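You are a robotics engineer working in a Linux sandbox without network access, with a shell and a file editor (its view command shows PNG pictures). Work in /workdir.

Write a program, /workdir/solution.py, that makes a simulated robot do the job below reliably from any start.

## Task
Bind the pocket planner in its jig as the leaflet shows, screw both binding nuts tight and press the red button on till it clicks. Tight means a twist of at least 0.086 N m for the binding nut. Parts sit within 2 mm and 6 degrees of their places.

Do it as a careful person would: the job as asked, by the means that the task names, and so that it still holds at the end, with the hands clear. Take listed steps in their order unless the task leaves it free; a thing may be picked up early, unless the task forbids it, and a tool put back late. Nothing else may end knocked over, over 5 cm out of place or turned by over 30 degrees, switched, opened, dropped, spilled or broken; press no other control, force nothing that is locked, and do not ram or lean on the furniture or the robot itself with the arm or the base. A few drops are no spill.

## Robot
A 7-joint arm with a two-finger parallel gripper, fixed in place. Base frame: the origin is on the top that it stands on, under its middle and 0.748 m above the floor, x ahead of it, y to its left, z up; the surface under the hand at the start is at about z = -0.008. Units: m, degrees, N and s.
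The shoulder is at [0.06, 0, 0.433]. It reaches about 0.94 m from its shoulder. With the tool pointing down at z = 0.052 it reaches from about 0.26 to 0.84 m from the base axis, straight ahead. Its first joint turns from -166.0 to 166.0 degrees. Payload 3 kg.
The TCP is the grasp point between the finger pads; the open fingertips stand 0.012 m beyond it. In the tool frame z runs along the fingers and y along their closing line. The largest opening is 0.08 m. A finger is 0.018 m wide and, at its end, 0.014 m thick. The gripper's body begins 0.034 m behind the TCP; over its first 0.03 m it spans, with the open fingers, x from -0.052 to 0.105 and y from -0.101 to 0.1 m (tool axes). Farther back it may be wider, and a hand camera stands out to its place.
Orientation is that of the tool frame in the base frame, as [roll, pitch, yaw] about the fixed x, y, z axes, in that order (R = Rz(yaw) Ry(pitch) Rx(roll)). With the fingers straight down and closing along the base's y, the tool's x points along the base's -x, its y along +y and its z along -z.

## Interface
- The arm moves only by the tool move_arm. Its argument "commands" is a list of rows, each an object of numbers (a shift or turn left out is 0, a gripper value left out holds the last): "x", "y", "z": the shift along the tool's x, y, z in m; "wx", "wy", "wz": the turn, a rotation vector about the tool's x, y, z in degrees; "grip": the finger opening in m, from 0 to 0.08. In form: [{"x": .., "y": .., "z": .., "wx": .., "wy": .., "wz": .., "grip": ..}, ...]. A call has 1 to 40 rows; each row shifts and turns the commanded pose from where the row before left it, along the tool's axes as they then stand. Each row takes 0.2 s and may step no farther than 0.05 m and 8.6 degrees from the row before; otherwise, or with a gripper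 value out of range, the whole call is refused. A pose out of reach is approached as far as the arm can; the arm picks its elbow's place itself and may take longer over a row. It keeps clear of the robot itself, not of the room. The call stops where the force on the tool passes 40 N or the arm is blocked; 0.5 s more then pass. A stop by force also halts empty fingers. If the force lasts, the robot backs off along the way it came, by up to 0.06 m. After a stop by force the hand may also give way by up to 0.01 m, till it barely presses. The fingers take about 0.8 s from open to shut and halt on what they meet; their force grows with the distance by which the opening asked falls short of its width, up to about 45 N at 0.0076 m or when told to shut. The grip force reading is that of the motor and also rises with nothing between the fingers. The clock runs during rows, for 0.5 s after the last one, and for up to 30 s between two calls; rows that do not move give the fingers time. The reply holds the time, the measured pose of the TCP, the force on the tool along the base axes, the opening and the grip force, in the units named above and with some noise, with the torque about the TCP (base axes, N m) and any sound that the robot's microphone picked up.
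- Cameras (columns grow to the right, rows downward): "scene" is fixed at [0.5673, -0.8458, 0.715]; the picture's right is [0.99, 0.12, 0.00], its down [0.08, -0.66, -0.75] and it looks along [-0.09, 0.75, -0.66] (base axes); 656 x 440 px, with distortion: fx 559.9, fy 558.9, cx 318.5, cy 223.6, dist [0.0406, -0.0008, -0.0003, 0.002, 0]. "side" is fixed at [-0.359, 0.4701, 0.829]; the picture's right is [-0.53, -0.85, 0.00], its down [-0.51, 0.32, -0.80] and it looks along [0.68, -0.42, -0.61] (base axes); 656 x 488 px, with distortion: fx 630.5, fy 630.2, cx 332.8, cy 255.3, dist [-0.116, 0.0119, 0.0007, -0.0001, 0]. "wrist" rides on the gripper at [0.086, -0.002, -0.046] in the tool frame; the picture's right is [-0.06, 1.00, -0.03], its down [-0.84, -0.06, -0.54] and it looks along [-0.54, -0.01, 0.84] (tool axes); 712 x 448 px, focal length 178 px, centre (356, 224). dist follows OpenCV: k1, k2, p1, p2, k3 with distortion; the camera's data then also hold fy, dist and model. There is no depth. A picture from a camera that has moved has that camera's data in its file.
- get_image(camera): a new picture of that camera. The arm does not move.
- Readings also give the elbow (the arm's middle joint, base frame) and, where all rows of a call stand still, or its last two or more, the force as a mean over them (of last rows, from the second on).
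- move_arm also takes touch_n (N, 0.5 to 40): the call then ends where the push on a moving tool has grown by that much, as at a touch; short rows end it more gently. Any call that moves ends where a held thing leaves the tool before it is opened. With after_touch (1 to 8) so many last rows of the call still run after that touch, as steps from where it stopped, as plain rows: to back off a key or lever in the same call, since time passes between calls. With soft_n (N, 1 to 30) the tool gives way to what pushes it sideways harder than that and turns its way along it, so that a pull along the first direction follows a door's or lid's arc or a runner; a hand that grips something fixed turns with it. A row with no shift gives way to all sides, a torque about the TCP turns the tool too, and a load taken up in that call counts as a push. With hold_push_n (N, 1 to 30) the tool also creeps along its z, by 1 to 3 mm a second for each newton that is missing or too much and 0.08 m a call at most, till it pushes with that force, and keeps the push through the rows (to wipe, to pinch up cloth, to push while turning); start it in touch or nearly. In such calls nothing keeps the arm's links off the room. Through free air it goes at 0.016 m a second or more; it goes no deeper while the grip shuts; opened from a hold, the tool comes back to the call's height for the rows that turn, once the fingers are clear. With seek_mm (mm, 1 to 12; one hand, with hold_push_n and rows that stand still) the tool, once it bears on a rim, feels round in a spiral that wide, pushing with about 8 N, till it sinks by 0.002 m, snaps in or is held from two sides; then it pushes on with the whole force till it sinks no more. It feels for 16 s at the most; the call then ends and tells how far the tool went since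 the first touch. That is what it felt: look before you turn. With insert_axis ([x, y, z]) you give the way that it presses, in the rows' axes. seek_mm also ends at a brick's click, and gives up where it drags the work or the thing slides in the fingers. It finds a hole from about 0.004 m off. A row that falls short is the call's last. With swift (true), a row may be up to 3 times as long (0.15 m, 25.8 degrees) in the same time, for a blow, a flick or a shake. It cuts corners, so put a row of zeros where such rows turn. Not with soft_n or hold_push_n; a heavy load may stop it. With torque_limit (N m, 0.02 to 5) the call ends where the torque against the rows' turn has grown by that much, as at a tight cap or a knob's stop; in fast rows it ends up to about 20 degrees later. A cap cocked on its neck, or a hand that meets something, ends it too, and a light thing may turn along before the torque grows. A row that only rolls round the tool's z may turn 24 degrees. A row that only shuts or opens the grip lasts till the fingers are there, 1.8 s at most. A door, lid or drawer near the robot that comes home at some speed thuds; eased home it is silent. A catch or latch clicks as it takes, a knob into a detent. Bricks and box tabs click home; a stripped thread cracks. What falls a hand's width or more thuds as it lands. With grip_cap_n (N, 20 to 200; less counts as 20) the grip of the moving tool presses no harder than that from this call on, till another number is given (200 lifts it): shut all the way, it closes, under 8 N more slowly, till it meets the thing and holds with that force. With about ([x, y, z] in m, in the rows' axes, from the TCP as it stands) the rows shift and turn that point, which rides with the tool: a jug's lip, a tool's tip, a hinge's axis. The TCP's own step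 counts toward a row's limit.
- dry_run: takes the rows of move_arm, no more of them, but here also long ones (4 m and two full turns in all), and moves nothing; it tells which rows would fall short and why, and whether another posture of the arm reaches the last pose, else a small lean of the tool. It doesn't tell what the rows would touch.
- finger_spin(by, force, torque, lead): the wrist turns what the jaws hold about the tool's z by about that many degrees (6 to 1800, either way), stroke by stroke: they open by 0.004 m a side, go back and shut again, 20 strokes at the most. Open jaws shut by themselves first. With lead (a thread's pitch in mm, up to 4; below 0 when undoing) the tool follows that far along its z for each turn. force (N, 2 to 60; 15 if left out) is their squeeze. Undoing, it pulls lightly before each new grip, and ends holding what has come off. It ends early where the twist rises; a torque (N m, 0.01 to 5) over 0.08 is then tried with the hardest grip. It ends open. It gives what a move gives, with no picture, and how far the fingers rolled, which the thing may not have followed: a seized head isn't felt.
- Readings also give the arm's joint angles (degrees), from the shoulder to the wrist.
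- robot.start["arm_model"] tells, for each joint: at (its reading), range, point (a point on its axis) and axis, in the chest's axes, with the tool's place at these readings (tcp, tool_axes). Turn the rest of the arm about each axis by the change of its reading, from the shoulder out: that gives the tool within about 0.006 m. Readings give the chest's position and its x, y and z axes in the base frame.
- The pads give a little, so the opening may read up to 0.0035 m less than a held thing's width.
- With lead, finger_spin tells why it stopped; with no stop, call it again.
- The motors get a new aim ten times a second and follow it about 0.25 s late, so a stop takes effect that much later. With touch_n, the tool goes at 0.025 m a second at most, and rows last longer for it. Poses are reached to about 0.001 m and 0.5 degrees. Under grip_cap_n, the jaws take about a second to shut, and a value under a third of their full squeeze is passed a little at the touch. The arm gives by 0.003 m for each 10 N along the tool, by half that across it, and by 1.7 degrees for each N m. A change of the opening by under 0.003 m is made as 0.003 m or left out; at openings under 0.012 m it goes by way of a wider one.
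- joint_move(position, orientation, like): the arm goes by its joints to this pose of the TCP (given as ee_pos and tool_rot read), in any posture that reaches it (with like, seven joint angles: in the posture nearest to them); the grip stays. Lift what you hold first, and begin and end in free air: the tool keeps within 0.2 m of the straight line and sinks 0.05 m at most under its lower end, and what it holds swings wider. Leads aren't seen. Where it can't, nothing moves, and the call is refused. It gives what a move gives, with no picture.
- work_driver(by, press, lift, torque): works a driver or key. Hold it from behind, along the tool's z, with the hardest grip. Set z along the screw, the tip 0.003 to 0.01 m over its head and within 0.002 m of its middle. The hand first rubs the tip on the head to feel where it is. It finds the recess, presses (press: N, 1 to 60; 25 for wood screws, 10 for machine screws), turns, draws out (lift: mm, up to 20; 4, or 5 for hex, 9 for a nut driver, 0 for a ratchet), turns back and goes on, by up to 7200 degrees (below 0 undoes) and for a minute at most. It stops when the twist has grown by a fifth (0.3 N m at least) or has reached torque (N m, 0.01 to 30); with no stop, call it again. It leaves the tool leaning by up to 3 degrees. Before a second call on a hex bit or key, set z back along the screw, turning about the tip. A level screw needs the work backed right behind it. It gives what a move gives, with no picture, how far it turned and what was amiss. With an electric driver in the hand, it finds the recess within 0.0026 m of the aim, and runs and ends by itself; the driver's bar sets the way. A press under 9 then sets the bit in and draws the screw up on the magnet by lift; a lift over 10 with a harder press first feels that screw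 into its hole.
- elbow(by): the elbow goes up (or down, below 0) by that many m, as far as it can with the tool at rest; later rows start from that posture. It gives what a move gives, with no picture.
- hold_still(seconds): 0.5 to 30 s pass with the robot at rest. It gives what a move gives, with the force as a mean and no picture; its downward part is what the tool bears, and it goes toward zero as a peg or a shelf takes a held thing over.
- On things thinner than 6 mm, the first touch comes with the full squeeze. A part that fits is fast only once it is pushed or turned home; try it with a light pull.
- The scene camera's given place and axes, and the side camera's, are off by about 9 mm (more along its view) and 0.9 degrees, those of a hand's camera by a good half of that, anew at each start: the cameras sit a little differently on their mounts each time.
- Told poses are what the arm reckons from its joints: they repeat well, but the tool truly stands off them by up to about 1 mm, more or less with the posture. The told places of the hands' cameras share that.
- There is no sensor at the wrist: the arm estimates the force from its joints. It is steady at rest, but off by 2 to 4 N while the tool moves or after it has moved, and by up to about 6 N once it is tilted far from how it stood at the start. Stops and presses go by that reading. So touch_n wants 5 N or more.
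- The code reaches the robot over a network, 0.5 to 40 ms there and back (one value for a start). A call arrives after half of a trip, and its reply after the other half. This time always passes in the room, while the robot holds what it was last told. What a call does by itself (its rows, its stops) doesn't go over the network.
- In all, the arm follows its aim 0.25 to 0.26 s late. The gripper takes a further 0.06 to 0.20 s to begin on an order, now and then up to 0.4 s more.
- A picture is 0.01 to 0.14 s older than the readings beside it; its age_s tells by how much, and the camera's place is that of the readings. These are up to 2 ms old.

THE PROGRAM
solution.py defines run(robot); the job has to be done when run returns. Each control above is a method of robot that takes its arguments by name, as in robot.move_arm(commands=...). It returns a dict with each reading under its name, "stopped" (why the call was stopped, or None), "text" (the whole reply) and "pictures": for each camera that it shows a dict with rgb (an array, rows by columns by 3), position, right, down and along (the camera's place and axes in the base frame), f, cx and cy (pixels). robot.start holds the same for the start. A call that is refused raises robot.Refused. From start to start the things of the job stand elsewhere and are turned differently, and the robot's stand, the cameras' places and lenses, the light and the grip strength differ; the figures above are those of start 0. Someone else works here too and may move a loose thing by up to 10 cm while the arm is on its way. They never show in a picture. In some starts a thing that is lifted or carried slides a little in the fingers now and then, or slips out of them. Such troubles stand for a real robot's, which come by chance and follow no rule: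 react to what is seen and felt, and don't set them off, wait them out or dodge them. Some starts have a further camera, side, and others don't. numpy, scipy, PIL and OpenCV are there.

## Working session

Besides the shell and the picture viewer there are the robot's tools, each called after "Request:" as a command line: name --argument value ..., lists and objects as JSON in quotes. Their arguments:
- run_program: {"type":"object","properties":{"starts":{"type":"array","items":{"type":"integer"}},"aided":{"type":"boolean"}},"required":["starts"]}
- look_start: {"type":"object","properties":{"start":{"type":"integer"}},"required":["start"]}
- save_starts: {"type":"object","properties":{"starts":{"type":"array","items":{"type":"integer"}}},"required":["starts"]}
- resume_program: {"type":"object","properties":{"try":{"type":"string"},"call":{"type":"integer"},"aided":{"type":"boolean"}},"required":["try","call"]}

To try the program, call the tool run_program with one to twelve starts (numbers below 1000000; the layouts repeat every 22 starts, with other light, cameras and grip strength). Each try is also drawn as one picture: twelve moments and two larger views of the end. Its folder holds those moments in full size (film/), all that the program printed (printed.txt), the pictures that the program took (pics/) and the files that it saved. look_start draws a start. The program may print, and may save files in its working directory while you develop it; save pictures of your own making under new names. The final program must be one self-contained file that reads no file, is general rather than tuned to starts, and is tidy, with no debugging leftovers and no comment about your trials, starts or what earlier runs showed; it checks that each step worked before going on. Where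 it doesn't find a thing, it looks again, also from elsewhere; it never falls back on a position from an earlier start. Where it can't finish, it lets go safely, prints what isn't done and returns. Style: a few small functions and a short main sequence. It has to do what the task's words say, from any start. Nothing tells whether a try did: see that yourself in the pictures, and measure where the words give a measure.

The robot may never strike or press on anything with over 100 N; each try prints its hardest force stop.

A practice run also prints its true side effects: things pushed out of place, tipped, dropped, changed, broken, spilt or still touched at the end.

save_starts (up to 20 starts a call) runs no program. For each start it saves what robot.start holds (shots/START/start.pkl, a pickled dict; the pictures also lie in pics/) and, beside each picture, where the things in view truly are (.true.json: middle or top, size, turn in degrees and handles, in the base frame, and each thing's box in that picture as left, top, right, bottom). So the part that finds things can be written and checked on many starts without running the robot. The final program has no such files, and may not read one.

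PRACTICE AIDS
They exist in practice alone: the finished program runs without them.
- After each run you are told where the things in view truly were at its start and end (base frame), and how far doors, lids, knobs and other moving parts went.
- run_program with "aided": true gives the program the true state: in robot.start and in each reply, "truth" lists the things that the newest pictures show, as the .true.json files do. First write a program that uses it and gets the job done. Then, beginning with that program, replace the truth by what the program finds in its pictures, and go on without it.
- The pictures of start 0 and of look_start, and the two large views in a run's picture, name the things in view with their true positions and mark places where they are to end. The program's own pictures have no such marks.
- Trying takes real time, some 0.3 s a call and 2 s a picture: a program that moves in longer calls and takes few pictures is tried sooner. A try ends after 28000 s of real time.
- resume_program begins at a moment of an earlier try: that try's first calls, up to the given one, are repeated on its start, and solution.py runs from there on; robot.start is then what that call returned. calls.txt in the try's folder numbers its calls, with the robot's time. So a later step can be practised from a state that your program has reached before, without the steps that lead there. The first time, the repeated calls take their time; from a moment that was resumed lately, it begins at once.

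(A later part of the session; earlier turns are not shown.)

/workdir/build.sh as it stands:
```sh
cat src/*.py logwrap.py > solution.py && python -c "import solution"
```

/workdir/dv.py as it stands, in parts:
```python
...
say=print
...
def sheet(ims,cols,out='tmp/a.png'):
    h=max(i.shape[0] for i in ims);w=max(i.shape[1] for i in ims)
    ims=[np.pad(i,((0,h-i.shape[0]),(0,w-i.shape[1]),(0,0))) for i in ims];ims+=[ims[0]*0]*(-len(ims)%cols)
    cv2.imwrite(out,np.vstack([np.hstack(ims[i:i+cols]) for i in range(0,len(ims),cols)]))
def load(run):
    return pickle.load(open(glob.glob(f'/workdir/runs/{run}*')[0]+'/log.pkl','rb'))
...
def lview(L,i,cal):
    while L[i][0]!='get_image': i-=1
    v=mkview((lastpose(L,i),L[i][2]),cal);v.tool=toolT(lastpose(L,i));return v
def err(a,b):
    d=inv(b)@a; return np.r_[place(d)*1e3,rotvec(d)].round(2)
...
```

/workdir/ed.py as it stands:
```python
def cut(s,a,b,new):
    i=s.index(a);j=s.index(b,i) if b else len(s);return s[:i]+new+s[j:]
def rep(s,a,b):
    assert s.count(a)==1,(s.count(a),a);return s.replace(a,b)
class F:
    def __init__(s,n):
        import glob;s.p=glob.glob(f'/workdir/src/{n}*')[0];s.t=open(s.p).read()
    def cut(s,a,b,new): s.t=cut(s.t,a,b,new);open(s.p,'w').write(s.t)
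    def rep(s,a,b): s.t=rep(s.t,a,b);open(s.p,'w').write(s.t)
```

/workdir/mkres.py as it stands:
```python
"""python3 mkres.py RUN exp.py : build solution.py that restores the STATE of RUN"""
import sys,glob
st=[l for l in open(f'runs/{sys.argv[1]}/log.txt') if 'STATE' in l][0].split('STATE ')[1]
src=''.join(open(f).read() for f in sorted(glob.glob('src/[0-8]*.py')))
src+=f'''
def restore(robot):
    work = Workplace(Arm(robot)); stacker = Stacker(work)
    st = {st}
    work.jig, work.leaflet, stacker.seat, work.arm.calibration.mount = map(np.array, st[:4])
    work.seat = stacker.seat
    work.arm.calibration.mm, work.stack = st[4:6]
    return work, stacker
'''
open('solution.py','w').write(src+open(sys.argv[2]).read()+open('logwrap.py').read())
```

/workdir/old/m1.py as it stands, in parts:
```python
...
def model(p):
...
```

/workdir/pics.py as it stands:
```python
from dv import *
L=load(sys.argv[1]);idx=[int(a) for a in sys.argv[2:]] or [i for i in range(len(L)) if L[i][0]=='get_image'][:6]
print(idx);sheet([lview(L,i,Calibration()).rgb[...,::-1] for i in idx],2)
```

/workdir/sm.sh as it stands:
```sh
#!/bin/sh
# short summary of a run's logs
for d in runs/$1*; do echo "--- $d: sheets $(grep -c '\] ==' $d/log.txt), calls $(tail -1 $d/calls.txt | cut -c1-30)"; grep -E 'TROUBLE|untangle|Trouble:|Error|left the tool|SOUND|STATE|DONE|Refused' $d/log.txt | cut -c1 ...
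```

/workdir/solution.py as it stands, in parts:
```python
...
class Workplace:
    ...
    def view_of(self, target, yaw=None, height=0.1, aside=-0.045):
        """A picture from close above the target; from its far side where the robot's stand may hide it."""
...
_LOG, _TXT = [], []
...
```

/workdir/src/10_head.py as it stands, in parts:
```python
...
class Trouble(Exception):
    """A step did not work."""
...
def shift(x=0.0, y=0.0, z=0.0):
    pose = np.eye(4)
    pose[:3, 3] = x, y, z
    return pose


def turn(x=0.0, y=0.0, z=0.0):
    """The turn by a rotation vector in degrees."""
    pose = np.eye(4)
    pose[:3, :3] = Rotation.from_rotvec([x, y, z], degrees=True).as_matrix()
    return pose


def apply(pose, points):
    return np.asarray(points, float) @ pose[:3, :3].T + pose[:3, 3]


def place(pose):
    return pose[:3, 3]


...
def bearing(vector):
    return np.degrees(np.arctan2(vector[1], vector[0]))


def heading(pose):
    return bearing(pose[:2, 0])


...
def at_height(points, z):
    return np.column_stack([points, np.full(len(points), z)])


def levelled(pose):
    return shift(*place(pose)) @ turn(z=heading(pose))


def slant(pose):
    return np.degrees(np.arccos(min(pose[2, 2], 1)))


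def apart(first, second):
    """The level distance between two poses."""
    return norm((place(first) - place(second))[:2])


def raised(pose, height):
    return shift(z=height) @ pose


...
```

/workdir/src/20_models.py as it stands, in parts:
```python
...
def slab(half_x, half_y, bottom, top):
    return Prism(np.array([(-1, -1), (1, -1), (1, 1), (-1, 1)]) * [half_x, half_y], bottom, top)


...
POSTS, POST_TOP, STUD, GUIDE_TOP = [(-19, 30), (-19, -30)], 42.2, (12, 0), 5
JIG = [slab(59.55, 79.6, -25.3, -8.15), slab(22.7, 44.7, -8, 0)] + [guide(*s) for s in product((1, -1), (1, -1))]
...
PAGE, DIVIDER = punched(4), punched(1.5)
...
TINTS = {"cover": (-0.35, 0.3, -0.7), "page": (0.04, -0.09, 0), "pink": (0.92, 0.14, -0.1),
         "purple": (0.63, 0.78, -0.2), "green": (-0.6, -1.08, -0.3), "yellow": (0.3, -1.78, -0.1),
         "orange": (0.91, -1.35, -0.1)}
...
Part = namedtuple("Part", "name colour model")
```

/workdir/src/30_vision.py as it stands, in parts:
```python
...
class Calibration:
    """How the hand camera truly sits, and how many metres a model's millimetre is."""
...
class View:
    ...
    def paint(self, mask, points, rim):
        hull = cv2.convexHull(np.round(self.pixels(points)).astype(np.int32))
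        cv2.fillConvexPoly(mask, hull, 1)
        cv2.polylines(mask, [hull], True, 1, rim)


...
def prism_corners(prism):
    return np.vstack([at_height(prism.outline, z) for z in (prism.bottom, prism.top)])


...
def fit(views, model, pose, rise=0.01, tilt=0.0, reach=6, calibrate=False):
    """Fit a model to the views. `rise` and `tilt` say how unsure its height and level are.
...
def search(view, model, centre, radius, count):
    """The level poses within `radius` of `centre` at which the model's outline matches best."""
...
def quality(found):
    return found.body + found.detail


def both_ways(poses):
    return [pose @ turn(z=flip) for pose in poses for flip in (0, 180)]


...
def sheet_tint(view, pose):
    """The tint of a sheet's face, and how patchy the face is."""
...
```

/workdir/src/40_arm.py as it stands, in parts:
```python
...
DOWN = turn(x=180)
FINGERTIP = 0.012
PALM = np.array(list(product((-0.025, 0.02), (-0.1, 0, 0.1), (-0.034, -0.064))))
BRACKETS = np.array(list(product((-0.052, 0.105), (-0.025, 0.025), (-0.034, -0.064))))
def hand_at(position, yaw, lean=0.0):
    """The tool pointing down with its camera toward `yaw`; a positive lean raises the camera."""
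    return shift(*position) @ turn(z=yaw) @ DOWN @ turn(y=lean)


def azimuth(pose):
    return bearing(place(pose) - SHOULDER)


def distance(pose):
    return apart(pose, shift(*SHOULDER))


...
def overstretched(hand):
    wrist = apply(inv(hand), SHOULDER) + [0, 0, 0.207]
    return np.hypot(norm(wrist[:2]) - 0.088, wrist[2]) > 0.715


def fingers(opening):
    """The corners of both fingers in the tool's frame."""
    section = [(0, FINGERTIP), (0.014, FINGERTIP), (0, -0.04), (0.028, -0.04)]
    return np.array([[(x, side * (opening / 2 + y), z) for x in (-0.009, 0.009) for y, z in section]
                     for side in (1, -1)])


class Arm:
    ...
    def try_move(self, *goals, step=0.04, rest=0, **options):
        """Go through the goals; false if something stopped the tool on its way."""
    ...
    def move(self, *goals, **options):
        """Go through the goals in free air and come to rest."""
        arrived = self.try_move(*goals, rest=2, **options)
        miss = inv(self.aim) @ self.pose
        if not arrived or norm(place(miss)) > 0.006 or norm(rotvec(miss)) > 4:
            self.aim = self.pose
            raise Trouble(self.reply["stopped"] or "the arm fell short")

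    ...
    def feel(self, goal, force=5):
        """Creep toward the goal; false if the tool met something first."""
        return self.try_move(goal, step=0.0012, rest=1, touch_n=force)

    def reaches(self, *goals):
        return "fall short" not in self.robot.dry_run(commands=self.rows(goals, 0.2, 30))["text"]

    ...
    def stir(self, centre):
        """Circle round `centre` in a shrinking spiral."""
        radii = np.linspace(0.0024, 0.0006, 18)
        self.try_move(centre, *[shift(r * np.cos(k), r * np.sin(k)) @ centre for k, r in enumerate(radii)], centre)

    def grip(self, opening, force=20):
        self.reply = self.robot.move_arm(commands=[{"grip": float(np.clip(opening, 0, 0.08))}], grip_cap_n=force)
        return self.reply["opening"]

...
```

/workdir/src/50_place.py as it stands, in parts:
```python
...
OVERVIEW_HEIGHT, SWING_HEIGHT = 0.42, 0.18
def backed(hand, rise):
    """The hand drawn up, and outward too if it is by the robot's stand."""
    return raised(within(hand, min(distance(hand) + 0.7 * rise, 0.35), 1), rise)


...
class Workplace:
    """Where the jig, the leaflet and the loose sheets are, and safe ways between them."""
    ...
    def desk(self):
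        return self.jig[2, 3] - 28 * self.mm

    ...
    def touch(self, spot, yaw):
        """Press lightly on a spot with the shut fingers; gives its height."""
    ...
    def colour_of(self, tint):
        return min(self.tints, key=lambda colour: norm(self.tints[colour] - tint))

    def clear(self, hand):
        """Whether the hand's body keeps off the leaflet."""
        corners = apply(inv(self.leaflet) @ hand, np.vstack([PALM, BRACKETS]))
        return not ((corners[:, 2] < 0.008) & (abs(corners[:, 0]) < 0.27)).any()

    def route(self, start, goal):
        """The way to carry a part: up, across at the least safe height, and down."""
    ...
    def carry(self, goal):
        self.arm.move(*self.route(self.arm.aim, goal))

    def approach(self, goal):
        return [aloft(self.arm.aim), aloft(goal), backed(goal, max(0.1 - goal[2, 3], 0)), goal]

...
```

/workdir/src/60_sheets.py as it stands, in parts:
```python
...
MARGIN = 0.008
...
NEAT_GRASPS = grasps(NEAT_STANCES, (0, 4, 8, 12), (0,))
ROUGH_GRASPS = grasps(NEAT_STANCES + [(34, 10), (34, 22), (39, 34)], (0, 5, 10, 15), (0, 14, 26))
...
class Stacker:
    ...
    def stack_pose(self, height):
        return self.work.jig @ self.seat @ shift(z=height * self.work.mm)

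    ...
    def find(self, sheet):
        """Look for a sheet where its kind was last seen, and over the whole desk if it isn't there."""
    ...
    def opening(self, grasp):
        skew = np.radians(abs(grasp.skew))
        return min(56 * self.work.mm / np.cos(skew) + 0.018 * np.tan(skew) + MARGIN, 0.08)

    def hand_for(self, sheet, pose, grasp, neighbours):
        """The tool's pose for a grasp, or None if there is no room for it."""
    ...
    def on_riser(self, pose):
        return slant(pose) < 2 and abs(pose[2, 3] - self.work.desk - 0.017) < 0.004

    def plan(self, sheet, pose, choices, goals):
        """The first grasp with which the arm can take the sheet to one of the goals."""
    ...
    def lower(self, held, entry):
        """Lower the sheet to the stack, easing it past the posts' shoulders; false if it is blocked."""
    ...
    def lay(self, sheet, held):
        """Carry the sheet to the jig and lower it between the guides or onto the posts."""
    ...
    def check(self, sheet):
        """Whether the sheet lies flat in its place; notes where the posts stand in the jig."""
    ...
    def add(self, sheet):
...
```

```bash
cd /workdir && sed -n '/\[67\]/,$p' runs/015_start14/log.txt | grep -v settle | cut -c1-150 | head -42; python3 pics.py 015_start14 81 133 136 146
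```

```text
[67]     recognise [(0, 100, 0), (0, 100, 100), (10, 70, 10), (10, 70, 20), (10, 75, 0), (10, 75, 10), (85, 70, 0), (85, 70, 10), (90, 95, 40), (90, 1
[69]   plan Grasp(side=-90, offset=0, lean=0, roll=0, skew=0) r 0.4019 tilt [-0.52 -0.49] z 19.35
[74]     hover [ 0.4  -0.13 -0.56  0.16 -0.25 -0.08] 0.9931 0.8983
[78]    STOP move_arm stopped in row 11: the held thing left the tool; the commanded pose is now the measured one [-1.7, 0.1, 1.1]
[78] TROUBLE stopped in row 11: the held thing left the tool; the commanded pose is now the measured one
[82]     jig [ 0.12 -0.13  0.    0.03] 0.8955 0.9565
[82]     check [ 1.03 -0.89 -1.55 -1.02  0.77 -0.03] 0.9016 0.25 [0.11 1.08] posts [ 0.6   0.18 -0.08] 0.6531 0.6429
[82] == page block
[86]     recognise [(0, 95, 20), (0, 95, 90), (0, 100, 90), (90, 90, 20), (90, 95, 100), (95, 70, 10), (95, 70, 20), (95, 75, 0), (95, 75, 10), (95, 7
[119]   plan Grasp(side=-90, offset=-23, lean=-20, roll=0, skew=0) r 0.274 tilt [-0.77  0.15] z 19.13
[121] Refused swing it found no way there; nothing moved [71.2, 7.3, -20.6, 161.5, -91.3, -6.0, -105.3]
[124]     hover [ 0.19  0.08 -0.71 -0.06 -0.82 -0.  ] 0.9722 0.8958
[129]     held [-0.28  0.53 -0.39 -0.13  0.19 -0.42] 0.932 0.7708
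[129]     jig [-0.18 -0.18  0.    0.13] 0.796 0.76
[132]     held [0.07 0.03 0.34 0.02 0.03 0.02] 0.9706 0.6667
[132]     jig [ 0.25 -0.21  0.   -0.18] 0.8347 0.7973
[132]     lined [-0.13  0.2   0.63 -0.31  0.16 -0.01]
[133]     lower left 0.09564 depth 33.25
[134]     held [ -2.42 -15.09   2.02  -9.63  -5.43 -18.61] 0.7222 0.9167
[134]     down [ -2.23 -14.85   4.92  -9.66  -5.21 -18.17]
[137]     held [-2.04 14.29  2.8  14.44  6.83 18.67] 0.9327 0.9792
[137]     jig [0.37 0.03 0.   0.03] 0.7564 0.7778
[137]     lined [-2.55 14.22  3.42 14.64  6.75 18.61]
[140]     held [-0.29  0.3   0.01 -0.01 -0.13  0.13] 0.8846 0.9167
[140]     jig [-0.45  0.4   0.   -0.06] 0.7738 0.8727
[140]     lined [ 0.19 -0.09  0.12 -0.06 -0.16  0.02]
[141]    STOP move_arm stopped in row 13: the force on the tool changed by as much as was asked; the commanded pose now lies on the row's line, as far
[141]     lower left 24.75 depth 8.089
[143]     lower left 0.749 depth 32.09
[144]     held [-12.3   15.07   1.41  -9.41  -2.96 -35.51] 0.6754 1
[144]     down [-11.59  15.05   5.4   -9.42  -3.13 -35.5 ]
[147]     held [-8.   -2.35 -2.95  4.42 -6.95  5.26] 0.4769 1
[147] TROUBLE the page block is not seen in the fingers
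[147] Traceback (most recent call last):
  File "solution.py", line 1006, in run
    try: _run(_Spy(robot))
         ~~~~^^^^^^^^^^^^^
  File "solution.py", line 978, in run
    stacker.add(sheet)
    ~~~~~~~~~~~^^^^^^^
  File "solution.py", line 967, in add
    raise Trouble(f"the {sheet.name} is not in the jig")
[81, 133, 136, 146]
```

View /workdir/tmp/a.png

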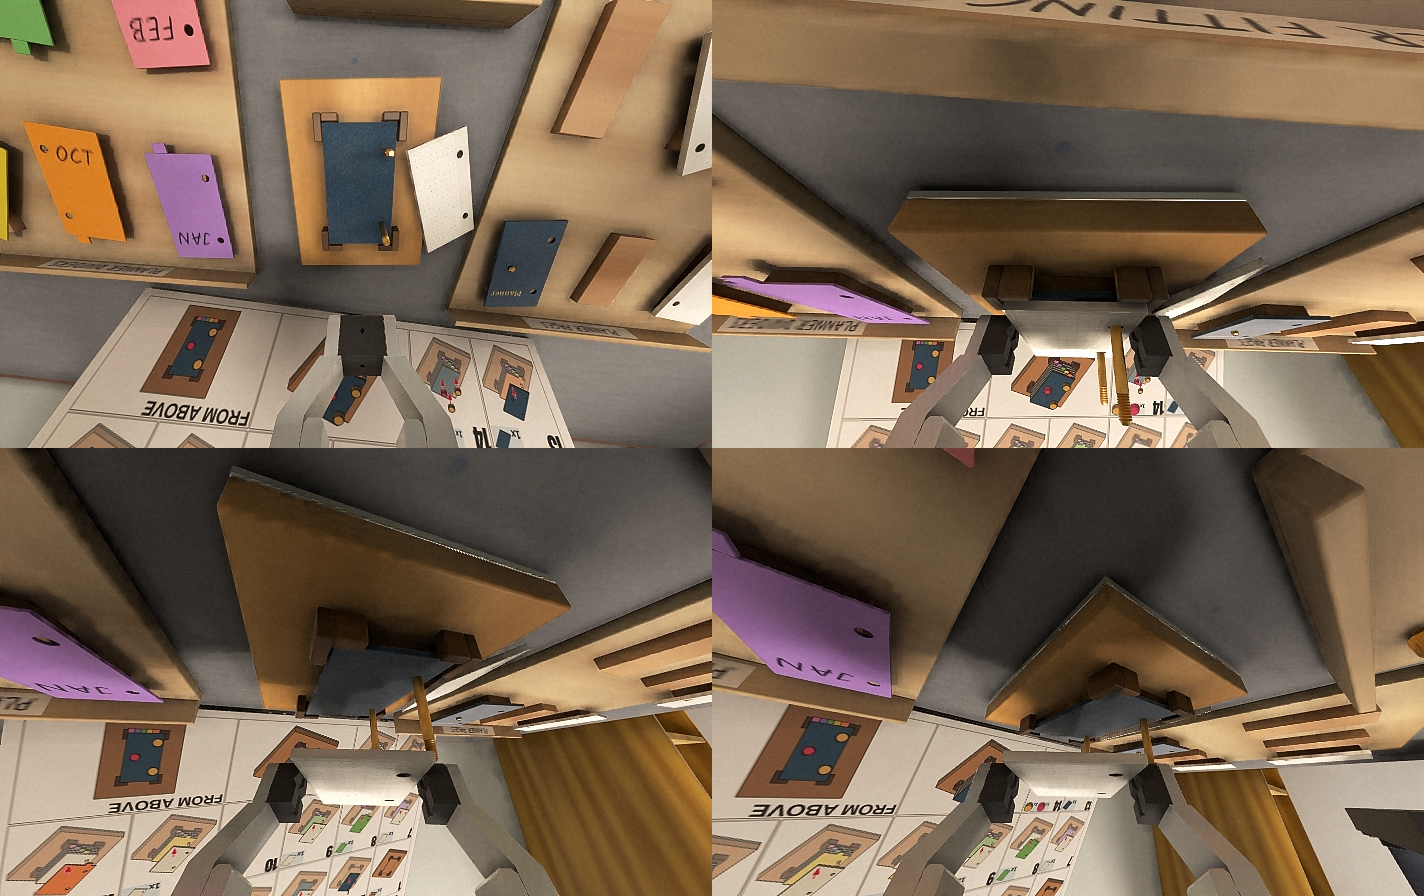

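```bash
cd /workdir && python3 - <<'E'
from ed import F
f=F('20')
f.rep('POSTS, POST_TOP, STUD, GUIDE_TOP = [(-19, 30), (-19, -30)], 42.2, (12, 0), 5','POSTS, STUD = [(-19, 30), (-19, -30)], (12, 0)\nGUIDE_TOP, POST_SHOULDER, POST_TOP = 5, 33.4, 42.2')
f=F('40')
f.rep('''BRACKETS = np.array(list(product((-0.052, 0.105), (-0.025, 0.025), (-0.034, -0.064))))''','''BODY = np.vstack([PALM, list(product((-0.052, 0.105), (-0.025, 0.025), (-0.034, -0.064)))])''')
f.rep('''    def look(self):''','''    def holds(self):
        """Whether the fingers squeeze something, once everything has come to rest."""
        self.reply = self.robot.hold_still(seconds=1.5)
        return self.reply["opening"] > 0.004 and self.reply["gripper_force"] > 8

    def look(self):''')
f=F('50')
f.rep("np.vstack([PALM, BRACKETS])","BODY")
f.rep('''        self.tints, self.loose, self.stack = dict(TINTS), [], 0
''','''        self.tints, self.loose = dict(TINTS), []
        self.seat, self.stack = np.eye(4), 0
''')
f.rep('''    def from_above(''','''    def stack_pose(self, height, spot=(0, 0)):
        return self.jig @ self.seat @ shift(*np.r_[spot, height] * self.mm)

    def from_above(''')
f.cut('    def touch(','    def calibrate','''    def touch(self, spot, yaw, rubs=0):
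        """Press lightly on a spot with the shut fingers, rubbing it if asked; gives its height."""
        arm, below = self.arm, hand_at(spot - [0, 0, 0.02], yaw)
        arm.grip(0)
        arm.move(raised(below, 0.09), raised(below, 0.06))
        arm.feel(below)
        for _ in range(rubs):
            arm.stir(arm.aim)
            arm.try_move(raised(arm.aim, 0.004))
            arm.feel(below)
        height = arm.pose[2, 3] - FINGERTIP
        arm.move(raised(arm.aim, 0.06))
        return height

''')
f.rep("key=lambda entry: apart(entry[1], self.jig))","key=lambda entry: apart(entry[1], self.jig) + (distance(entry[1]) < 0.3))")
f=F('60')
f.cut('class Stacker','    def find(','''class Handler:
    """What the handling of all parts has in common."""

    def __init__(self, work):
        self.work, self.arm, self.origin = work, work.arm, None

    def pinch(self, part, hand, width):
        """Go down to the pose by feel and shut the fingers on a part of this width."""
        self.arm.move(raised(hand, 0.012))
        if not self.arm.feel(hand):
            self.arm.move(raised(self.arm.aim, 0.0004))
        self.origin = self.arm.aim
        if abs(self.arm.grip(0) / self.work.mm / width - 1) > 0.2:
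            raise Trouble(f"the fingers missed the {part.name}")

    def put_down(self, hand):
        if apart(self.arm.aim, hand) > 0.003:
            self.work.carry(raised(hand, 0.012))
        self.arm.feel(hand)
        self.release()

    def release(self):
        self.arm.grip(self.arm.reply["opening"] + MARGIN)
        self.arm.try_move(raised(self.arm.aim, 0.015), backed(self.arm.aim, 0.04))

    def let_go(self):
        """Lay what is still held back where it came from, or else on what is below it."""
        try:
            if self.arm.holds():
                self.put_down(self.origin)
        except Trouble:
            self.put_down(raised(self.arm.aim, -0.2))

    def persist(self, part, attempt, done):
        """Repeat an attempt until it is found done; a lost part is sought first where the hand last had it."""
        for self.misses in range(6):
            try:
                say('==', part.name)
                self.origin = None
                attempt()
            except Trouble as trouble:
                say('TROUBLE', trouble)
                print(f"{part.name}: {trouble}")
                self.let_go()
            last = shift(*place(self.arm.pose)[:2], self.work.desk + 0.02)
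            if done():
                return
            if self.origin is not None:
                self.work.loose.insert(0, (part.colour, last))
        raise Trouble(f"the {part.name} is not in its place")


class Stacker(Handler):
    """Fetches the sheets and lays them in the jig."""

    def __init__(self, work):
        super().__init__(work)
        self.spare = []

    def recognise(self, view, sheet, expected):
        """The pose of the loose sheet of this kind that a close view shows nearest to where it is expected."""
        tilts, fits = [turn(x, y) for x, y in ((0, 0), (16, 0), (-16, 0), (0, 16), (0, -16))], []
        for height in expected[2, 3], *self.work.desk + np.array([0, 0.015, 0.03, 0.045, 0.06]):
            guesses = search(view, PAGE, np.r_[place(expected)[:2], height], 0.12, 5) + [expected] * (not fits)
            fits += [fit([view], sheet.model, guess @ tilt, tilt=15, reach=8) for guess in both_ways(guesses) for tilt in tilts]
            fits = [found for found in fits if found.body > 0.7 and found.detail > 0.45
                    and self.work.colour_of(sheet_tint(view, found.pose)[0]) == sheet.colour]
            if any(quality(found) > 1.6 and apart(found.pose, expected) < 0.03 for found in fits):
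                break
        say('    recognise', sorted({(int(apart(f.pose, expected) * 200) * 5, int(f.body * 20) * 5, int(f.detail * 10) * 10) for f in fits}))
        return max(fits, key=lambda found: quality(found) - 5 * apart(found.pose, expected)).pose if fits else None

''')
f.cut('    def hand_for','    def on_riser','''    def hand_for(self, sheet, pose, grasp, obstacles):
        """The tool's pose for a grasp, or None if the fingers have no room for it."""
        mm, top = self.work.mm, sheet.model[0].top
        hand = (pose @ shift(0, grasp.offset * mm, top * mm) @ turn(z=grasp.side + grasp.skew) @ DOWN
                @ turn(y=grasp.lean) @ turn(x=grasp.roll) @ shift(z=-FINGERTIP))
        hand = raised(hand, -28 * mm * abs(hand[:3, 1] @ pose[:3, 2]))
        floor = apply(pose, prism_corners(sheet.model[0]) * mm)[:, 2].min() - 0.007 * self.on_riser(pose)
        tips = apply(hand, fingers(self.opening(grasp)).reshape(-1, 3))
        sink = min(0.0035, tips[:, 2].min() - floor)
        hand, tips = raised(hand, -sink), tips - [0, 0, sink]
        bumps = any(inside(prism, apply(inv(other), tips) / mm) for other, prism in obstacles)
        highest = apply(inv(hand) @ pose, np.vstack([prism_corners(prism) for prism in sheet.model]) * mm)[:, 2].min()
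        return hand if sink > 0.0012 and highest > -0.0345 and not bumps else None

''')
f.cut('    def plan(','    def line_up','''    def plan(self, sheet, pose, choices, goals):
        """The first grasp with which the arm can take the sheet to one of the goals."""
        work = self.work
        fixed = [(work.jig, prism) for prism in JIG + [slab(27, 49, 0, work.stack)]]
        loose = [(other, PAGE[0]) for _, other in work.loose if self.on_riser(other) and apart(other, pose) > 0.05]
        for obstacles, headroom in (fixed + loose, WALL_TOP), (fixed + loose, 0.024), (fixed, 0.024):
            for grasp in choices:
                hand = self.hand_for(sheet, pose, grasp, obstacles)
                for goal in goals if hand is not None and work.can_pick(hand, headroom) else ():
                    if work.can_carry(hand, goal @ inv(pose) @ hand):
                        say('  plan', grasp, 'r', distance(pose), 'tilt', np.degrees(pose[2, :2]), 'z', (pose[2, 3] - self.work.desk) / self.work.mm)
                        return grasp, hand, goal
        return None

    def pick(self, sheet, pose, grasp, hand):
        """Pinch the sheet after a last look at it; gives its pose in the tool's frame."""
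        self.arm.grip(self.opening(grasp))
        self.work.visit(backed(hand, 0.04))
        found = fit([self.arm.look()], sheet.model, pose, rise=0.002, tilt=1)
        say('    hover', err(found.pose, pose), found.body, found.detail)
        if found.body < 0.6:
            raise Trouble(f"the {sheet.name} has moved")
        self.pinch(sheet, found.pose @ inv(pose) @ hand, 58)
        squared = shift(y=grasp.offset * self.work.mm) @ turn(z=grasp.skew) @ shift(y=-grasp.offset * self.work.mm)
        return inv(self.arm.pose) @ found.pose @ squared

    def drag(self, sheet, pose):
        """Draw a sheet that can't be pinched away from the robot's stand or the jig, with the shut fingers."""
        work, arm = self.work, self.arm
        away = azimuth(pose) if distance(pose) < 0.3 else bearing(place(pose) - place(work.jig))
        pull = turn(z=away)[:3, 0] * 0.025
        spots = apply(pose, at_height(list(product((-20, 0, 20), (-42, 0, 42))), sheet.model[0].top) * work.mm)
        for lean, spot, yaw in product((0, -10, 15, 30), sorted(spots, key=lambda s: -s @ pull)[:3], (180, 0, 135, 225, 45, -45)):
            hand = hand_at(spot, away + yaw, lean) @ shift(0.009 * np.sign(lean), 0, -FINGERTIP)
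            if work.can_pick(hand, 0.024):
                say('  drag', away, lean, yaw)
                arm.grip(0)
                work.visit(raised(hand, 0.012))
                arm.feel(raised(hand, -0.01))
                arm.try_move(shift(*pull) @ arm.aim, step=0.002, hold_push_n=5)
                return arm.try_move(backed(arm.pose, 0.04))
        raise Trouble(f"the {sheet.name} is out of reach")

    def see_held(self, view, sheet, held):
        """Measure anew how the sheet sits in the fingers, and blot it out of the view."""
        hand = self.arm.pose
        found = fit([view], sheet.model, hand @ held, tilt=5)
        for slide, dip in product((0, 0.008, -0.008), (0, 12, -12, 24, -24)) if found.body < 0.8 else ():
            other = fit([view], sheet.model, hand @ shift(slide) @ turn(y=dip) @ held, tilt=15, reach=12)
            if other.body > max(found.body + 0.1, 0.75) and abs(other.pose[:3, 0] @ hand[:3, 1]) > 0.96:
                found = other
        say('    held', err(inv(hand) @ found.pose, held), found.body, found.detail)
        if found.body < 0.4:
            raise Trouble(f"the {sheet.name} is not seen in the fingers")
        for prism in slab(28, 59, 0, sheet.model[0].top), *sheet.model:
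            view.paint(view.hidden, apply(found.pose, prism_corners(prism) * self.work.mm), 5)
        return inv(hand) @ found.pose

    def fetch(self, sheet):
        """Get the sheet into a neat grasp, by way of a free riser if it lies awkwardly."""
        for _ in range(5):
            pose = self.find(sheet)
            if plan := self.plan(sheet, pose, NEAT_GRASPS, [self.work.stack_pose(self.work.stack)]):
                held = self.pick(sheet, pose, *plan[:2])
                if self.on_riser(pose):
                    self.spare = sorted(self.spare + [levelled(pose)], key=lambda p: abs(distance(p) - 0.5))[:3]
                return held
            if plan := self.plan(sheet, pose, ROUGH_GRASPS, both_ways(self.spare)):
                held, pose = self.pick(sheet, pose, *plan[:2]), plan[2]
                self.arm.move(backed(self.arm.aim, 0.03))
                self.put_down(pose @ inv(self.see_held(self.arm.look(), sheet, held)))
            else:
                self.drag(sheet, pose)
            self.work.loose.insert(0, (sheet.colour, pose))
        raise Trouble(f"the {sheet.name} can't be taken")

''')
f.t=f.t.replace("self.stack_pose","self.work.stack_pose").replace("self.seat =","work.seat =")
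f.cut('    def lower(','    def lay(','''    def lower(self, held, entry):
        """Lower the sheet to the stack, easing it past the posts' shoulders; false if it is blocked."""
        work, arm = self.work, self.arm
        tips = apply(arm.pose, fingers(arm.reply["opening"])[:, ::4].reshape(-1, 3))[:, 2].min()
        bottom = min((arm.pose @ held)[2, 3], tips if work.stack else tips + 0.007)
        goal = raised(arm.aim, work.stack_pose(work.stack + 0.3)[2, 3] - bottom)
        for _ in range(5):
            arm.feel(goal)
            left, height = arm.pose[2, 3] - goal[2, 3], work.height_of(arm.pose @ held)
            say('    lower left', left * 1e3, 'height', height)
            if left < 0.0023 and height < POST_SHOULDER - 1.1:
                return True
            if height > entry - 4:
                return False
            arm.stir(raised(goal, left + 0.002))
        return left < 0.0023

''')
f.rep("felt = work.touch(place(spot), heading(self.arm.aim)) - spot[2, 3]","felt = work.touch(place(spot), heading(self.arm.aim), 1) - spot[2, 3]")
f.cut('    def add(',None,'''    def add(self, sheet):
        self.persist(sheet, lambda: self.lay(sheet, self.fetch(sheet)), lambda: self.check(sheet))
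        self.work.stack += sheet.model[0].top


''')
i=f.t.index('    def check(');j=f.t.index('    def add(')
f.cut('    def check(','    def add(',f.t[i:j].replace('self.work.stack_pose','work.stack_pose'))
f=F('50')
f.rep("OVERVIEW_HEIGHT, SWING_HEIGHT = 0.42, 0.18","OVERVIEW_HEIGHT, SWING_HEIGHT, WALL_TOP = 0.42, 0.18, 0.038")
f.rep('''    def from_above(''','''    def height_of(self, pose):
        return (pose[2, 3] - self.jig[2, 3]) / self.mm

    def from_above(''')
f.rep('''    def visit(''','''    def can_pick(self, hand, headroom):
        """Whether the hand gets to this pose, with its body that high above the desk."""
        return (apply(hand, BODY)[:, 2].min() > self.desk + headroom and self.clear(hand) and not overstretched(hand)
                and self.arm.reaches(*self.approach(hand)))

    def can_carry(self, hand, goal):
        return self.clear(goal) and self.arm.reaches(*self.approach(hand), *self.route(hand, goal))

    def visit(''')
f=F('20')
f.rep('''def punched(''','''def inside(prism, points):
    """Whether a point lies in or under the box round the prism."""
    low, high = prism.outline.min(0) - 1, prism.outline.max(0) + 1
    return ((points > [*low, -np.inf]) & (points < [*high, prism.top])).all(1).any()


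def punched(''')
E
cat > tmp/t.py <<'E'
from dv import *
L=load('015_start14')
import re
txt=open('runs/015_start14/log.txt').read();print([l for l in txt.split('\n') if ' cal ' in l][0][:150])
m=re.search(r'cal (\S+) \[(.*?)\] \[(.*?)\] \[(.*?)\]',txt);g=[np.array(x.split(),float) for x in m.groups()]
class A: calibration=Calibration()
c=A.calibration;c.mm=g[0][0]/1e3;c.mount=shift(*g[2]/1e3)@turn(*g[3])
w=Workplace(A);w.jig=shift(*g[1]/1e3);st=Stacker(w)
v=lview(L,81,c);e=shift(*L[77][2]['ee_pos'][:2],w.desk+.02);t=time.time()
p=st.recognise(v,Part('p','page',PAGE),e);print(time.time()-t,place(e),place(p),slant(p))
print([(t['centre'],t['tilt']) for t in L[81][2]['truth'] if t['name']=='page block'])
E
PYTHONPATH=. python3 tmp/t.py
```

```text
Traceback (most recent call last):
  File "/workdir/tmp/t.py", line 1, in <module>
    from dv import *
  File "/workdir/dv.py", line 3, in <module>
    for _f in sorted(glob.glob('/workdir/src/[0-8]*.py')): exec(compile(open(_f).read(),_f,'exec'))
                                                           ~~~~^^^^^^^^^^^^^^^^^^^^^^^^^^^^^^^^^^^^
  File "/workdir/src/10_head.py", line 10, in <module>
    import cv2
ModuleNotFoundError: No module named 'cv2'
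```

```bash
cd /workdir && python3 - < tmp/t.py
```

```text
[22] cal 0.9219 [396.94 370.6   19.5 ] [-0.15 -4.78  5.23] [-0.11 -0.05 -0.02] [0.97 0.98 0.98 0.97 0.97 0.95 0.14 0.24 0.03 0.23 0.15 0.18]
    recognise [(65, 100, 90), (65, 100, 100), (70, 85, 50)]
3.8271443843841553 [0.396 0.371 0.014] [0.328 0.362 0.007] 20.36920908560314
[([0.052, 0.385, 0.012], 0), ([0.328, 0.362, 0.009], 20), ([0.742, 0.301, 0.012], 0), ([0.069, 0.245, 0.012], 0), ([0.163, 0.254, 0.012], 0)]
```

```bash
cd /workdir && python3 - <<'E'
from ed import F
f=F('90')
f.rep("stacker.seat","work.seat")
f.t+='''    work.arm.grip(0.08)
    work.view_of(work.jig @ shift(0, -0.16, -0.02), None, 0.14)
    rng = np.random.default_rng(0)
    for t in [t for t in _LOG[-1][2]['truth'] if t['name'] in ('binding nut', 'cover button')]:
        g = shift(*np.array(t['centre'][:2]) + rng.normal(0, .002, 2), work.desk + 0.005)
        work.view_of(g, None, 0.075); work.view_of(g, None, 0.075, 0.03)
'''
open(f.p,'w').write(f.t)
E
sed -i 's/stacker.seat, work.arm/work.seat, work.arm/; /work.seat = stacker.seat/d' mkres.py; sh build.sh; python3 -m pyflakes solution.py 2>&1 | head
```

```text
python3.13: No module named pyflakes
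```

Request:
run_program --starts '[14]' --aided true

```text
start 14: the program ran to its end; ended at 742 s after 578 calls; force stops 0; side effects: none; picture: runs/023_start14/film.png
truly, at the start (base frame, m): binding jig middle [0.397, 0.371, 0.009], turned 13.0 degrees; back cover middle [0.257, 0.272, 0.03], turned 59.0 degrees; page block middle [0.052, 0.385, 0.012], turned -180.0 degrees; pink divider middle [0.552, 0.272, 0.011], turned 15.0 degrees; page block middle [0.143, 0.394, 0.012], turned -9.0 degrees; purple divider middle [0.532, 0.419, 0.011], turned 12.0 degrees; page block middle [0.742, 0.301, 0.012], turned -168.0 degrees; green divider middle [0.644, 0.285, 0.011], turned -176.0 degrees; page block middle [0.069, 0.245, 0.012], turned -170.0 degrees; yellow divider middle [0.712, 0.444, 0.011], turned 161.0 degrees; page block middle [0.163, 0.254, 0.012], turned -148.0 degrees; orange divider middle [0.622, 0.427, 0.011], turned -176.0 degrees; front cover middle [0.234, 0.41, 0.013], turned 14.0 degrees; binding nut middle [0.364, 0.222, 0.007], turned -82.0 degrees; binding nut middle [0.455, 0.224, 0.007], turned 18.0 degrees; cover button middle [0.399, 0.218, 0.006], turned -89.0 degrees
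truly, at the end (base frame, m): binding jig middle [0.397, 0.371, 0.009], turned 13.0 degrees; back cover middle [0.397, 0.371, 0.039], turned 13.0 degrees; page block middle [0.397, 0.371, 0.029], turned 13.0 degrees; pink divider middle [0.398, 0.368, 0.026], turned 13.0 degrees; page block middle [0.397, 0.371, 0.024], turned 13.0 degrees; purple divider middle [0.398, 0.368, 0.031], turned 13.0 degrees; page block middle [0.397, 0.371, 0.034], turned 12.0 degrees; green divider middle [0.398, 0.368, 0.036], turned 12.0 degrees; page block middle [0.397, 0.372, 0.044], turned 12.0 degrees; yellow divider middle [0.398, 0.368, 0.041], turned 12.0 degrees; page block middle [0.397, 0.371, 0.039], turned 12.0 degrees; orange divider middle [0.398, 0.368, 0.046], turned 12.0 degrees; front cover middle [0.396, 0.372, 0.05], turned 13.0 degrees; binding nut middle [0.364, 0.222, 0.007], turned -82.0 degrees; binding nut middle [0.455, 0.224, 0.007], turned 18.0 degrees; cover button middle [0.399, 0.218, 0.006], turned -89.0 degrees
green divider: stopped in row 12: the held thing left the tool; the commanded pose is now the measured one
page block: stopped in row 4: the held thing left the tool; the commanded pose is now the measured one
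front cover: the front cover is not seen in the fingers
```

```bash
cd /workdir; ./sm.sh 023; grep -E "plan|drag|tamp|lower" runs/023*/log.txt | cut -c1-130
```

```text
--- runs/023_start14: sheets 15, calls 578 741.8 s get_image
[219]    STOP move_arm stopped in row 12: the held thing left the tool; the commanded pose is now the measured one [0.7, 0.0, 0.0]
[219] TROUBLE stopped in row 12: the held thing left the tool; the commanded pose is now the measured one
[380]    STOP move_arm stopped in row 4: the held thing left the tool; the commanded pose is now the measured one [-1.7, -0.1, 0.1
[380] TROUBLE stopped in row 4: the held thing left the tool; the commanded pose is now the measured one
[541]    STOP move_arm stopped in row 1: the held thing left the tool; the commanded pose is now the measured one [-1.0, 0.6, 1.8]
[546] TROUBLE the front cover is not seen in the fingers
[551] STATE [[[0.9711035293634833, -0.23865861655884413, 0.0, 0.39734517453658974], [0.23865861655884418, 0.9711035293634831, 0.0,
[41]   plan Grasp(side=-90, offset=0, lean=0, roll=0, skew=0) r 0.3353 tilt [-0.42 -0.07] z 19.26
[60]     lower left 0.005167 height 0.3536
[73]   plan Grasp(side=-90, offset=0, lean=0, roll=0, skew=0) r 0.4023 tilt [ 0.1  -0.72] z 19.54
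[85]     lower left 0.6775 height 4.248
[97]     tamp -0.1401
[103]   plan Grasp(side=-90, offset=0, lean=0, roll=0, skew=0) r 0.5625 tilt [-0.52 -0.22] z 19.12
[117]     lower left 22.41 height 33.57
[119]     lower left -0.08654 height 9.116
[130]   plan Grasp(side=-90, offset=0, lean=0, roll=0, skew=0) r 0.3845 tilt [-0.58 -0.  ] z 19.22
[144]     lower left -0.2298 height 8.571
[155]   plan Grasp(side=-90, offset=0, lean=0, roll=0, skew=0) r 0.6334 tilt [-0.63  0.35] z 18.75
[172]     lower left -0.3889 height 14.01
[183]   plan Grasp(side=-90, offset=0, lean=0, roll=0, skew=0) r 0.7453 tilt [ 0.86 -0.07] z 19.03
[199]     lower left -0.2386 height 14
[210]   plan Grasp(side=-90, offset=0, lean=0, roll=0, skew=0) r 0.6484 tilt [-0.24  0.14] z 19.09
[230]   plan Grasp(side=-90, offset=0, lean=0, roll=0, skew=0) r 0.5982 tilt [ 5.63 -6.69] z 18.94
[246]     lower left 0.1794 height 20.16
[301]   plan Grasp(side=90, offset=-23, lean=20, roll=0, skew=0) r 0.274 tilt [-1.   -0.03] z 19.19
[316]     lower left -0.3311 height 22.01
[329]   plan Grasp(side=-90, offset=23, lean=0, roll=0, skew=0) r 0.7855 tilt [-0.14  0.24] z 18.89
[343]     lower left 0.8734 height 25.22
[373]   plan Grasp(side=-90, offset=-23, lean=-10, roll=0, skew=0) r 0.2451 tilt [-0.04  0.12] z 19.28
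[393]   plan Grasp(side=-90, offset=-12, lean=0, roll=0, skew=0) r 0.2643 tilt [-1.77 -0.06] z 19.5
[414]     lower left 7.475 height 33
[416]     lower left 0.4753 height 25.52
[427]   plan Grasp(side=-90, offset=0, lean=0, roll=0, skew=0) r 0.704 tilt [0.   0.17] z 19.02
[458]     lower left 0.2046 height 31.01
[469]   plan Grasp(side=-90, offset=0, lean=0, roll=0, skew=0) r 0.4446 tilt [-0.05 -0.78] z 19.77
[483]     lower left 8.646 height 41.04
[487]     lower left 9.486 height 41.02
[495]     lower left 9.268 height 40.67
[506]     lower left 2.168 height 33.36
[508]     lower left 1.968 height 33.15
[510]     lower left 2.068 height 33.26
[512]     lower left 2.168 height 33.37
[514]     lower left 2.068 height 33.26
[527]     tamp 1.779
[533]   plan Grasp(side=-90, offset=0, lean=0, roll=0, skew=0) r 0.5011 tilt [-4.44 -0.2 ] z 61.12
```

```bash
cd /workdir && sed -n '/^\[427\]/,$p' runs/023_start14/log.txt | grep -v STOP | cut -c1-160 | awk '/settle/{s=s" "$3" "$4" "$5" "$6;n++;next} {if(n)print "   settle x"n; n=0; print}' ; python3 pics.py 023 463 482 519 549
```

```text
[427]   plan Grasp(side=-90, offset=0, lean=0, roll=0, skew=0) r 0.704 tilt [0.   0.17] z 19.02
[432]     hover [-0.03 -0.73  0.29 -0.19  0.24 -0.04] 0.9508 0.875
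[437]     held [-0.13 -0.18 -0.68 -0.12 -0.14 -0.12] 0.9271 0.9167
[437]     jig [ 0.15 -0.02  0.   -0.02] 1 0.8
   settle x5
[444]     held [-0.64  0.3   0.06 -0.02  0.02  0.01] 0.9579 0.8542
[444]     jig [-0.17 -0.09  0.   -0.01] 1 0.8
[444]     lined [-0.82  0.24 -0.3   0.14  0.01  0.33]
   settle x2
[447]     held [ 0.16 -0.36 -0.03  0.03  0.02 -0.02] 0.9579 0.8958
[447]     jig [-0.05 -0.07  0.   -0.  ] 0.9946 0.8
[447]     lined [ 0.29 -0.56 -0.33  0.17  0.03 -0.19]
   settle x5
[453]     held [-0.12  0.16 -0.19  0.01 -0.09  0.03] 0.9579 0.8958
[453]     jig [ 0.01 -0.01  0.   -0.04] 0.9943 0.8
[453]     lined [-0.47  0.37 -0.32  0.18 -0.06 -0.12]
   settle x3
[457]     held [-0.19 -0.01  0.05 -0.05  0.07 -0.01] 0.9579 0.875
[457]     jig [-0.26  0.13  0.    0.04] 1 0.8
[457]     lined [ 0.31 -0.24 -0.18  0.13  0.02 -0.17]
[458]     lower left 0.2046 height 31.01
[459]     held [ 0.24  0.04 -0.02  0.19  0.04  0.07] 0.8947 0.75
[459]     down [-0.09  0.15  1.83  0.33  0.06 -0.1 ]
[463]     jig [0.4  0.19 0.   0.17] 0.9947 0
[463]     check [-0.06  0.32  0.69  0.05  0.23 -0.07] 0.9918 0.8958 [0.12 0.94] posts [ 0.19  0.23 -1.26] 0.65 0.8421
[463] == front cover
[467]     recognise [(0, 100, 50), (0, 100, 60)]
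[469]   plan Grasp(side=-90, offset=0, lean=0, roll=0, skew=0) r 0.4446 tilt [-0.05 -0.78] z 19.77
[474]     hover [-0.34  0.16 -0.86  0.19 -0.09  0.16] 0.9754 0.7342
[479]     held [-0.2  -0.23 -0.2   0.37 -0.04 -0.03] 0.9746 0.6889
[479]     jig [-0.17 -0.03  0.   -0.21] 1 0.8
   settle x1
[482]     held [-0.08 -0.   -0.11 -0.01  0.   -0.05] 0.9746 0.7111
[482]     jig [-0.08 -0.12  0.    0.09] 1 0.8
[482]     lined [-0.03 -0.2  -0.35  0.06 -0.28 -0.27]
[483]     lower left 8.646 height 41.04
   settle x1
[486]     held [ 0.25 -0.27 -0.32  0.33  0.23 -0.04] 0.9831 0.7444
[486]     jig [ 0.03 -0.13  0.   -0.05] 0.9829 0.8
[486]     lined [ 0.26 -0.13  0.03  0.09  0.36  0.24]
[487]     lower left 9.486 height 41.02
   settle x5
[494]     held [-0.19  0.17 -0.12  0.08 -0.05 -0.01] 0.9658 0.7444
[494]     jig [-0.06 -0.05  0.    0.03] 0.9897 0.8
[494]     lined [-0.21  0.37  0.21  0.17  0.31  0.2 ]
[495]     lower left 9.268 height 40.67
   settle x5
[502]     held [-0.11  0.31  0.14  0.18 -0.14  0.11] 0.9915 0.7556
[502]     jig [-0.08  0.34  0.   -0.01] 1 0.8
[502]     lined [ 0.15 -0.6   0.25  0.15 -0.43 -0.27]
   settle x2
[505]     held [ 0.34 -0.21 -0.16 -0.01  0.05 -0.12] 0.9831 0.7556
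[505]     jig [ 0.33 -0.21  0.   -0.04] 1 0.8
[505]     lined [-0.01 -0.21 -0.21 -0.06 -0.08 -0.26]
[506]     lower left 2.168 height 33.36
[508]     lower left 1.968 height 33.15
[510]     lower left 2.068 height 33.26
[512]     lower left 2.168 height 33.37
[514]     lower left 2.068 height 33.26
[516]     held [-0.33 -0.18  0.35  0.09 -0.14  0.14] 0.9831 0.4333
[516]     down [-1.14  0.92  4.59 -0.06 -0.12  0.38]
[520]     jig [-0.01  0.34  0.    0.09] 1 0
[520]     check [-0.61  0.85  2.72 -0.92  4.18  0.42] 0.959 0.625 [0.05 1.02] posts [-0.23  0.52 -0.72] 0.25 0.7593
[527]     tamp 1.779
[527] == front cover
[531]     recognise [(0, 95, 50), (0, 95, 60)]
[533]   plan Grasp(side=-90, offset=0, lean=0, roll=0, skew=0) r 0.5011 tilt [-4.44 -0.2 ] z 61.12
[538]     hover [-0.05 -1.18  0.08  0.22 -0.6   0.04] 0.9344 0.6375
[543]     held [  4.62 -13.25   9.66 -28.34   7.27   9.27] 0.9032 0
[543]     jig [-0.1  -0.22  0.   -0.17] 0.9871 0.8
   settle x1
[546]     held [ 1.28 -4.04  0.79  0.7  -3.61 14.73] 0.1532 0.05
[546] TROUBLE the front cover is not seen in the fingers
[551]     jig [0.26 0.11 0.   0.14] 1 0
[551]     check [-0.62  0.39  0.93 -0.49  0.83  0.44] 0.9918 0.3889 [0.04 1.03] posts [-0.47  0.75 -0.37] 0.55 0.8947
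[551] STATE [[[0.9711035293634833, -0.23865861655884413, 0.0, 0.39734517453658974], [0.23865861655884418, 0.9711035293634831, 0.0, 0.3707963156805915], [0.0, 0.
[463, 482, 519, 549]
```

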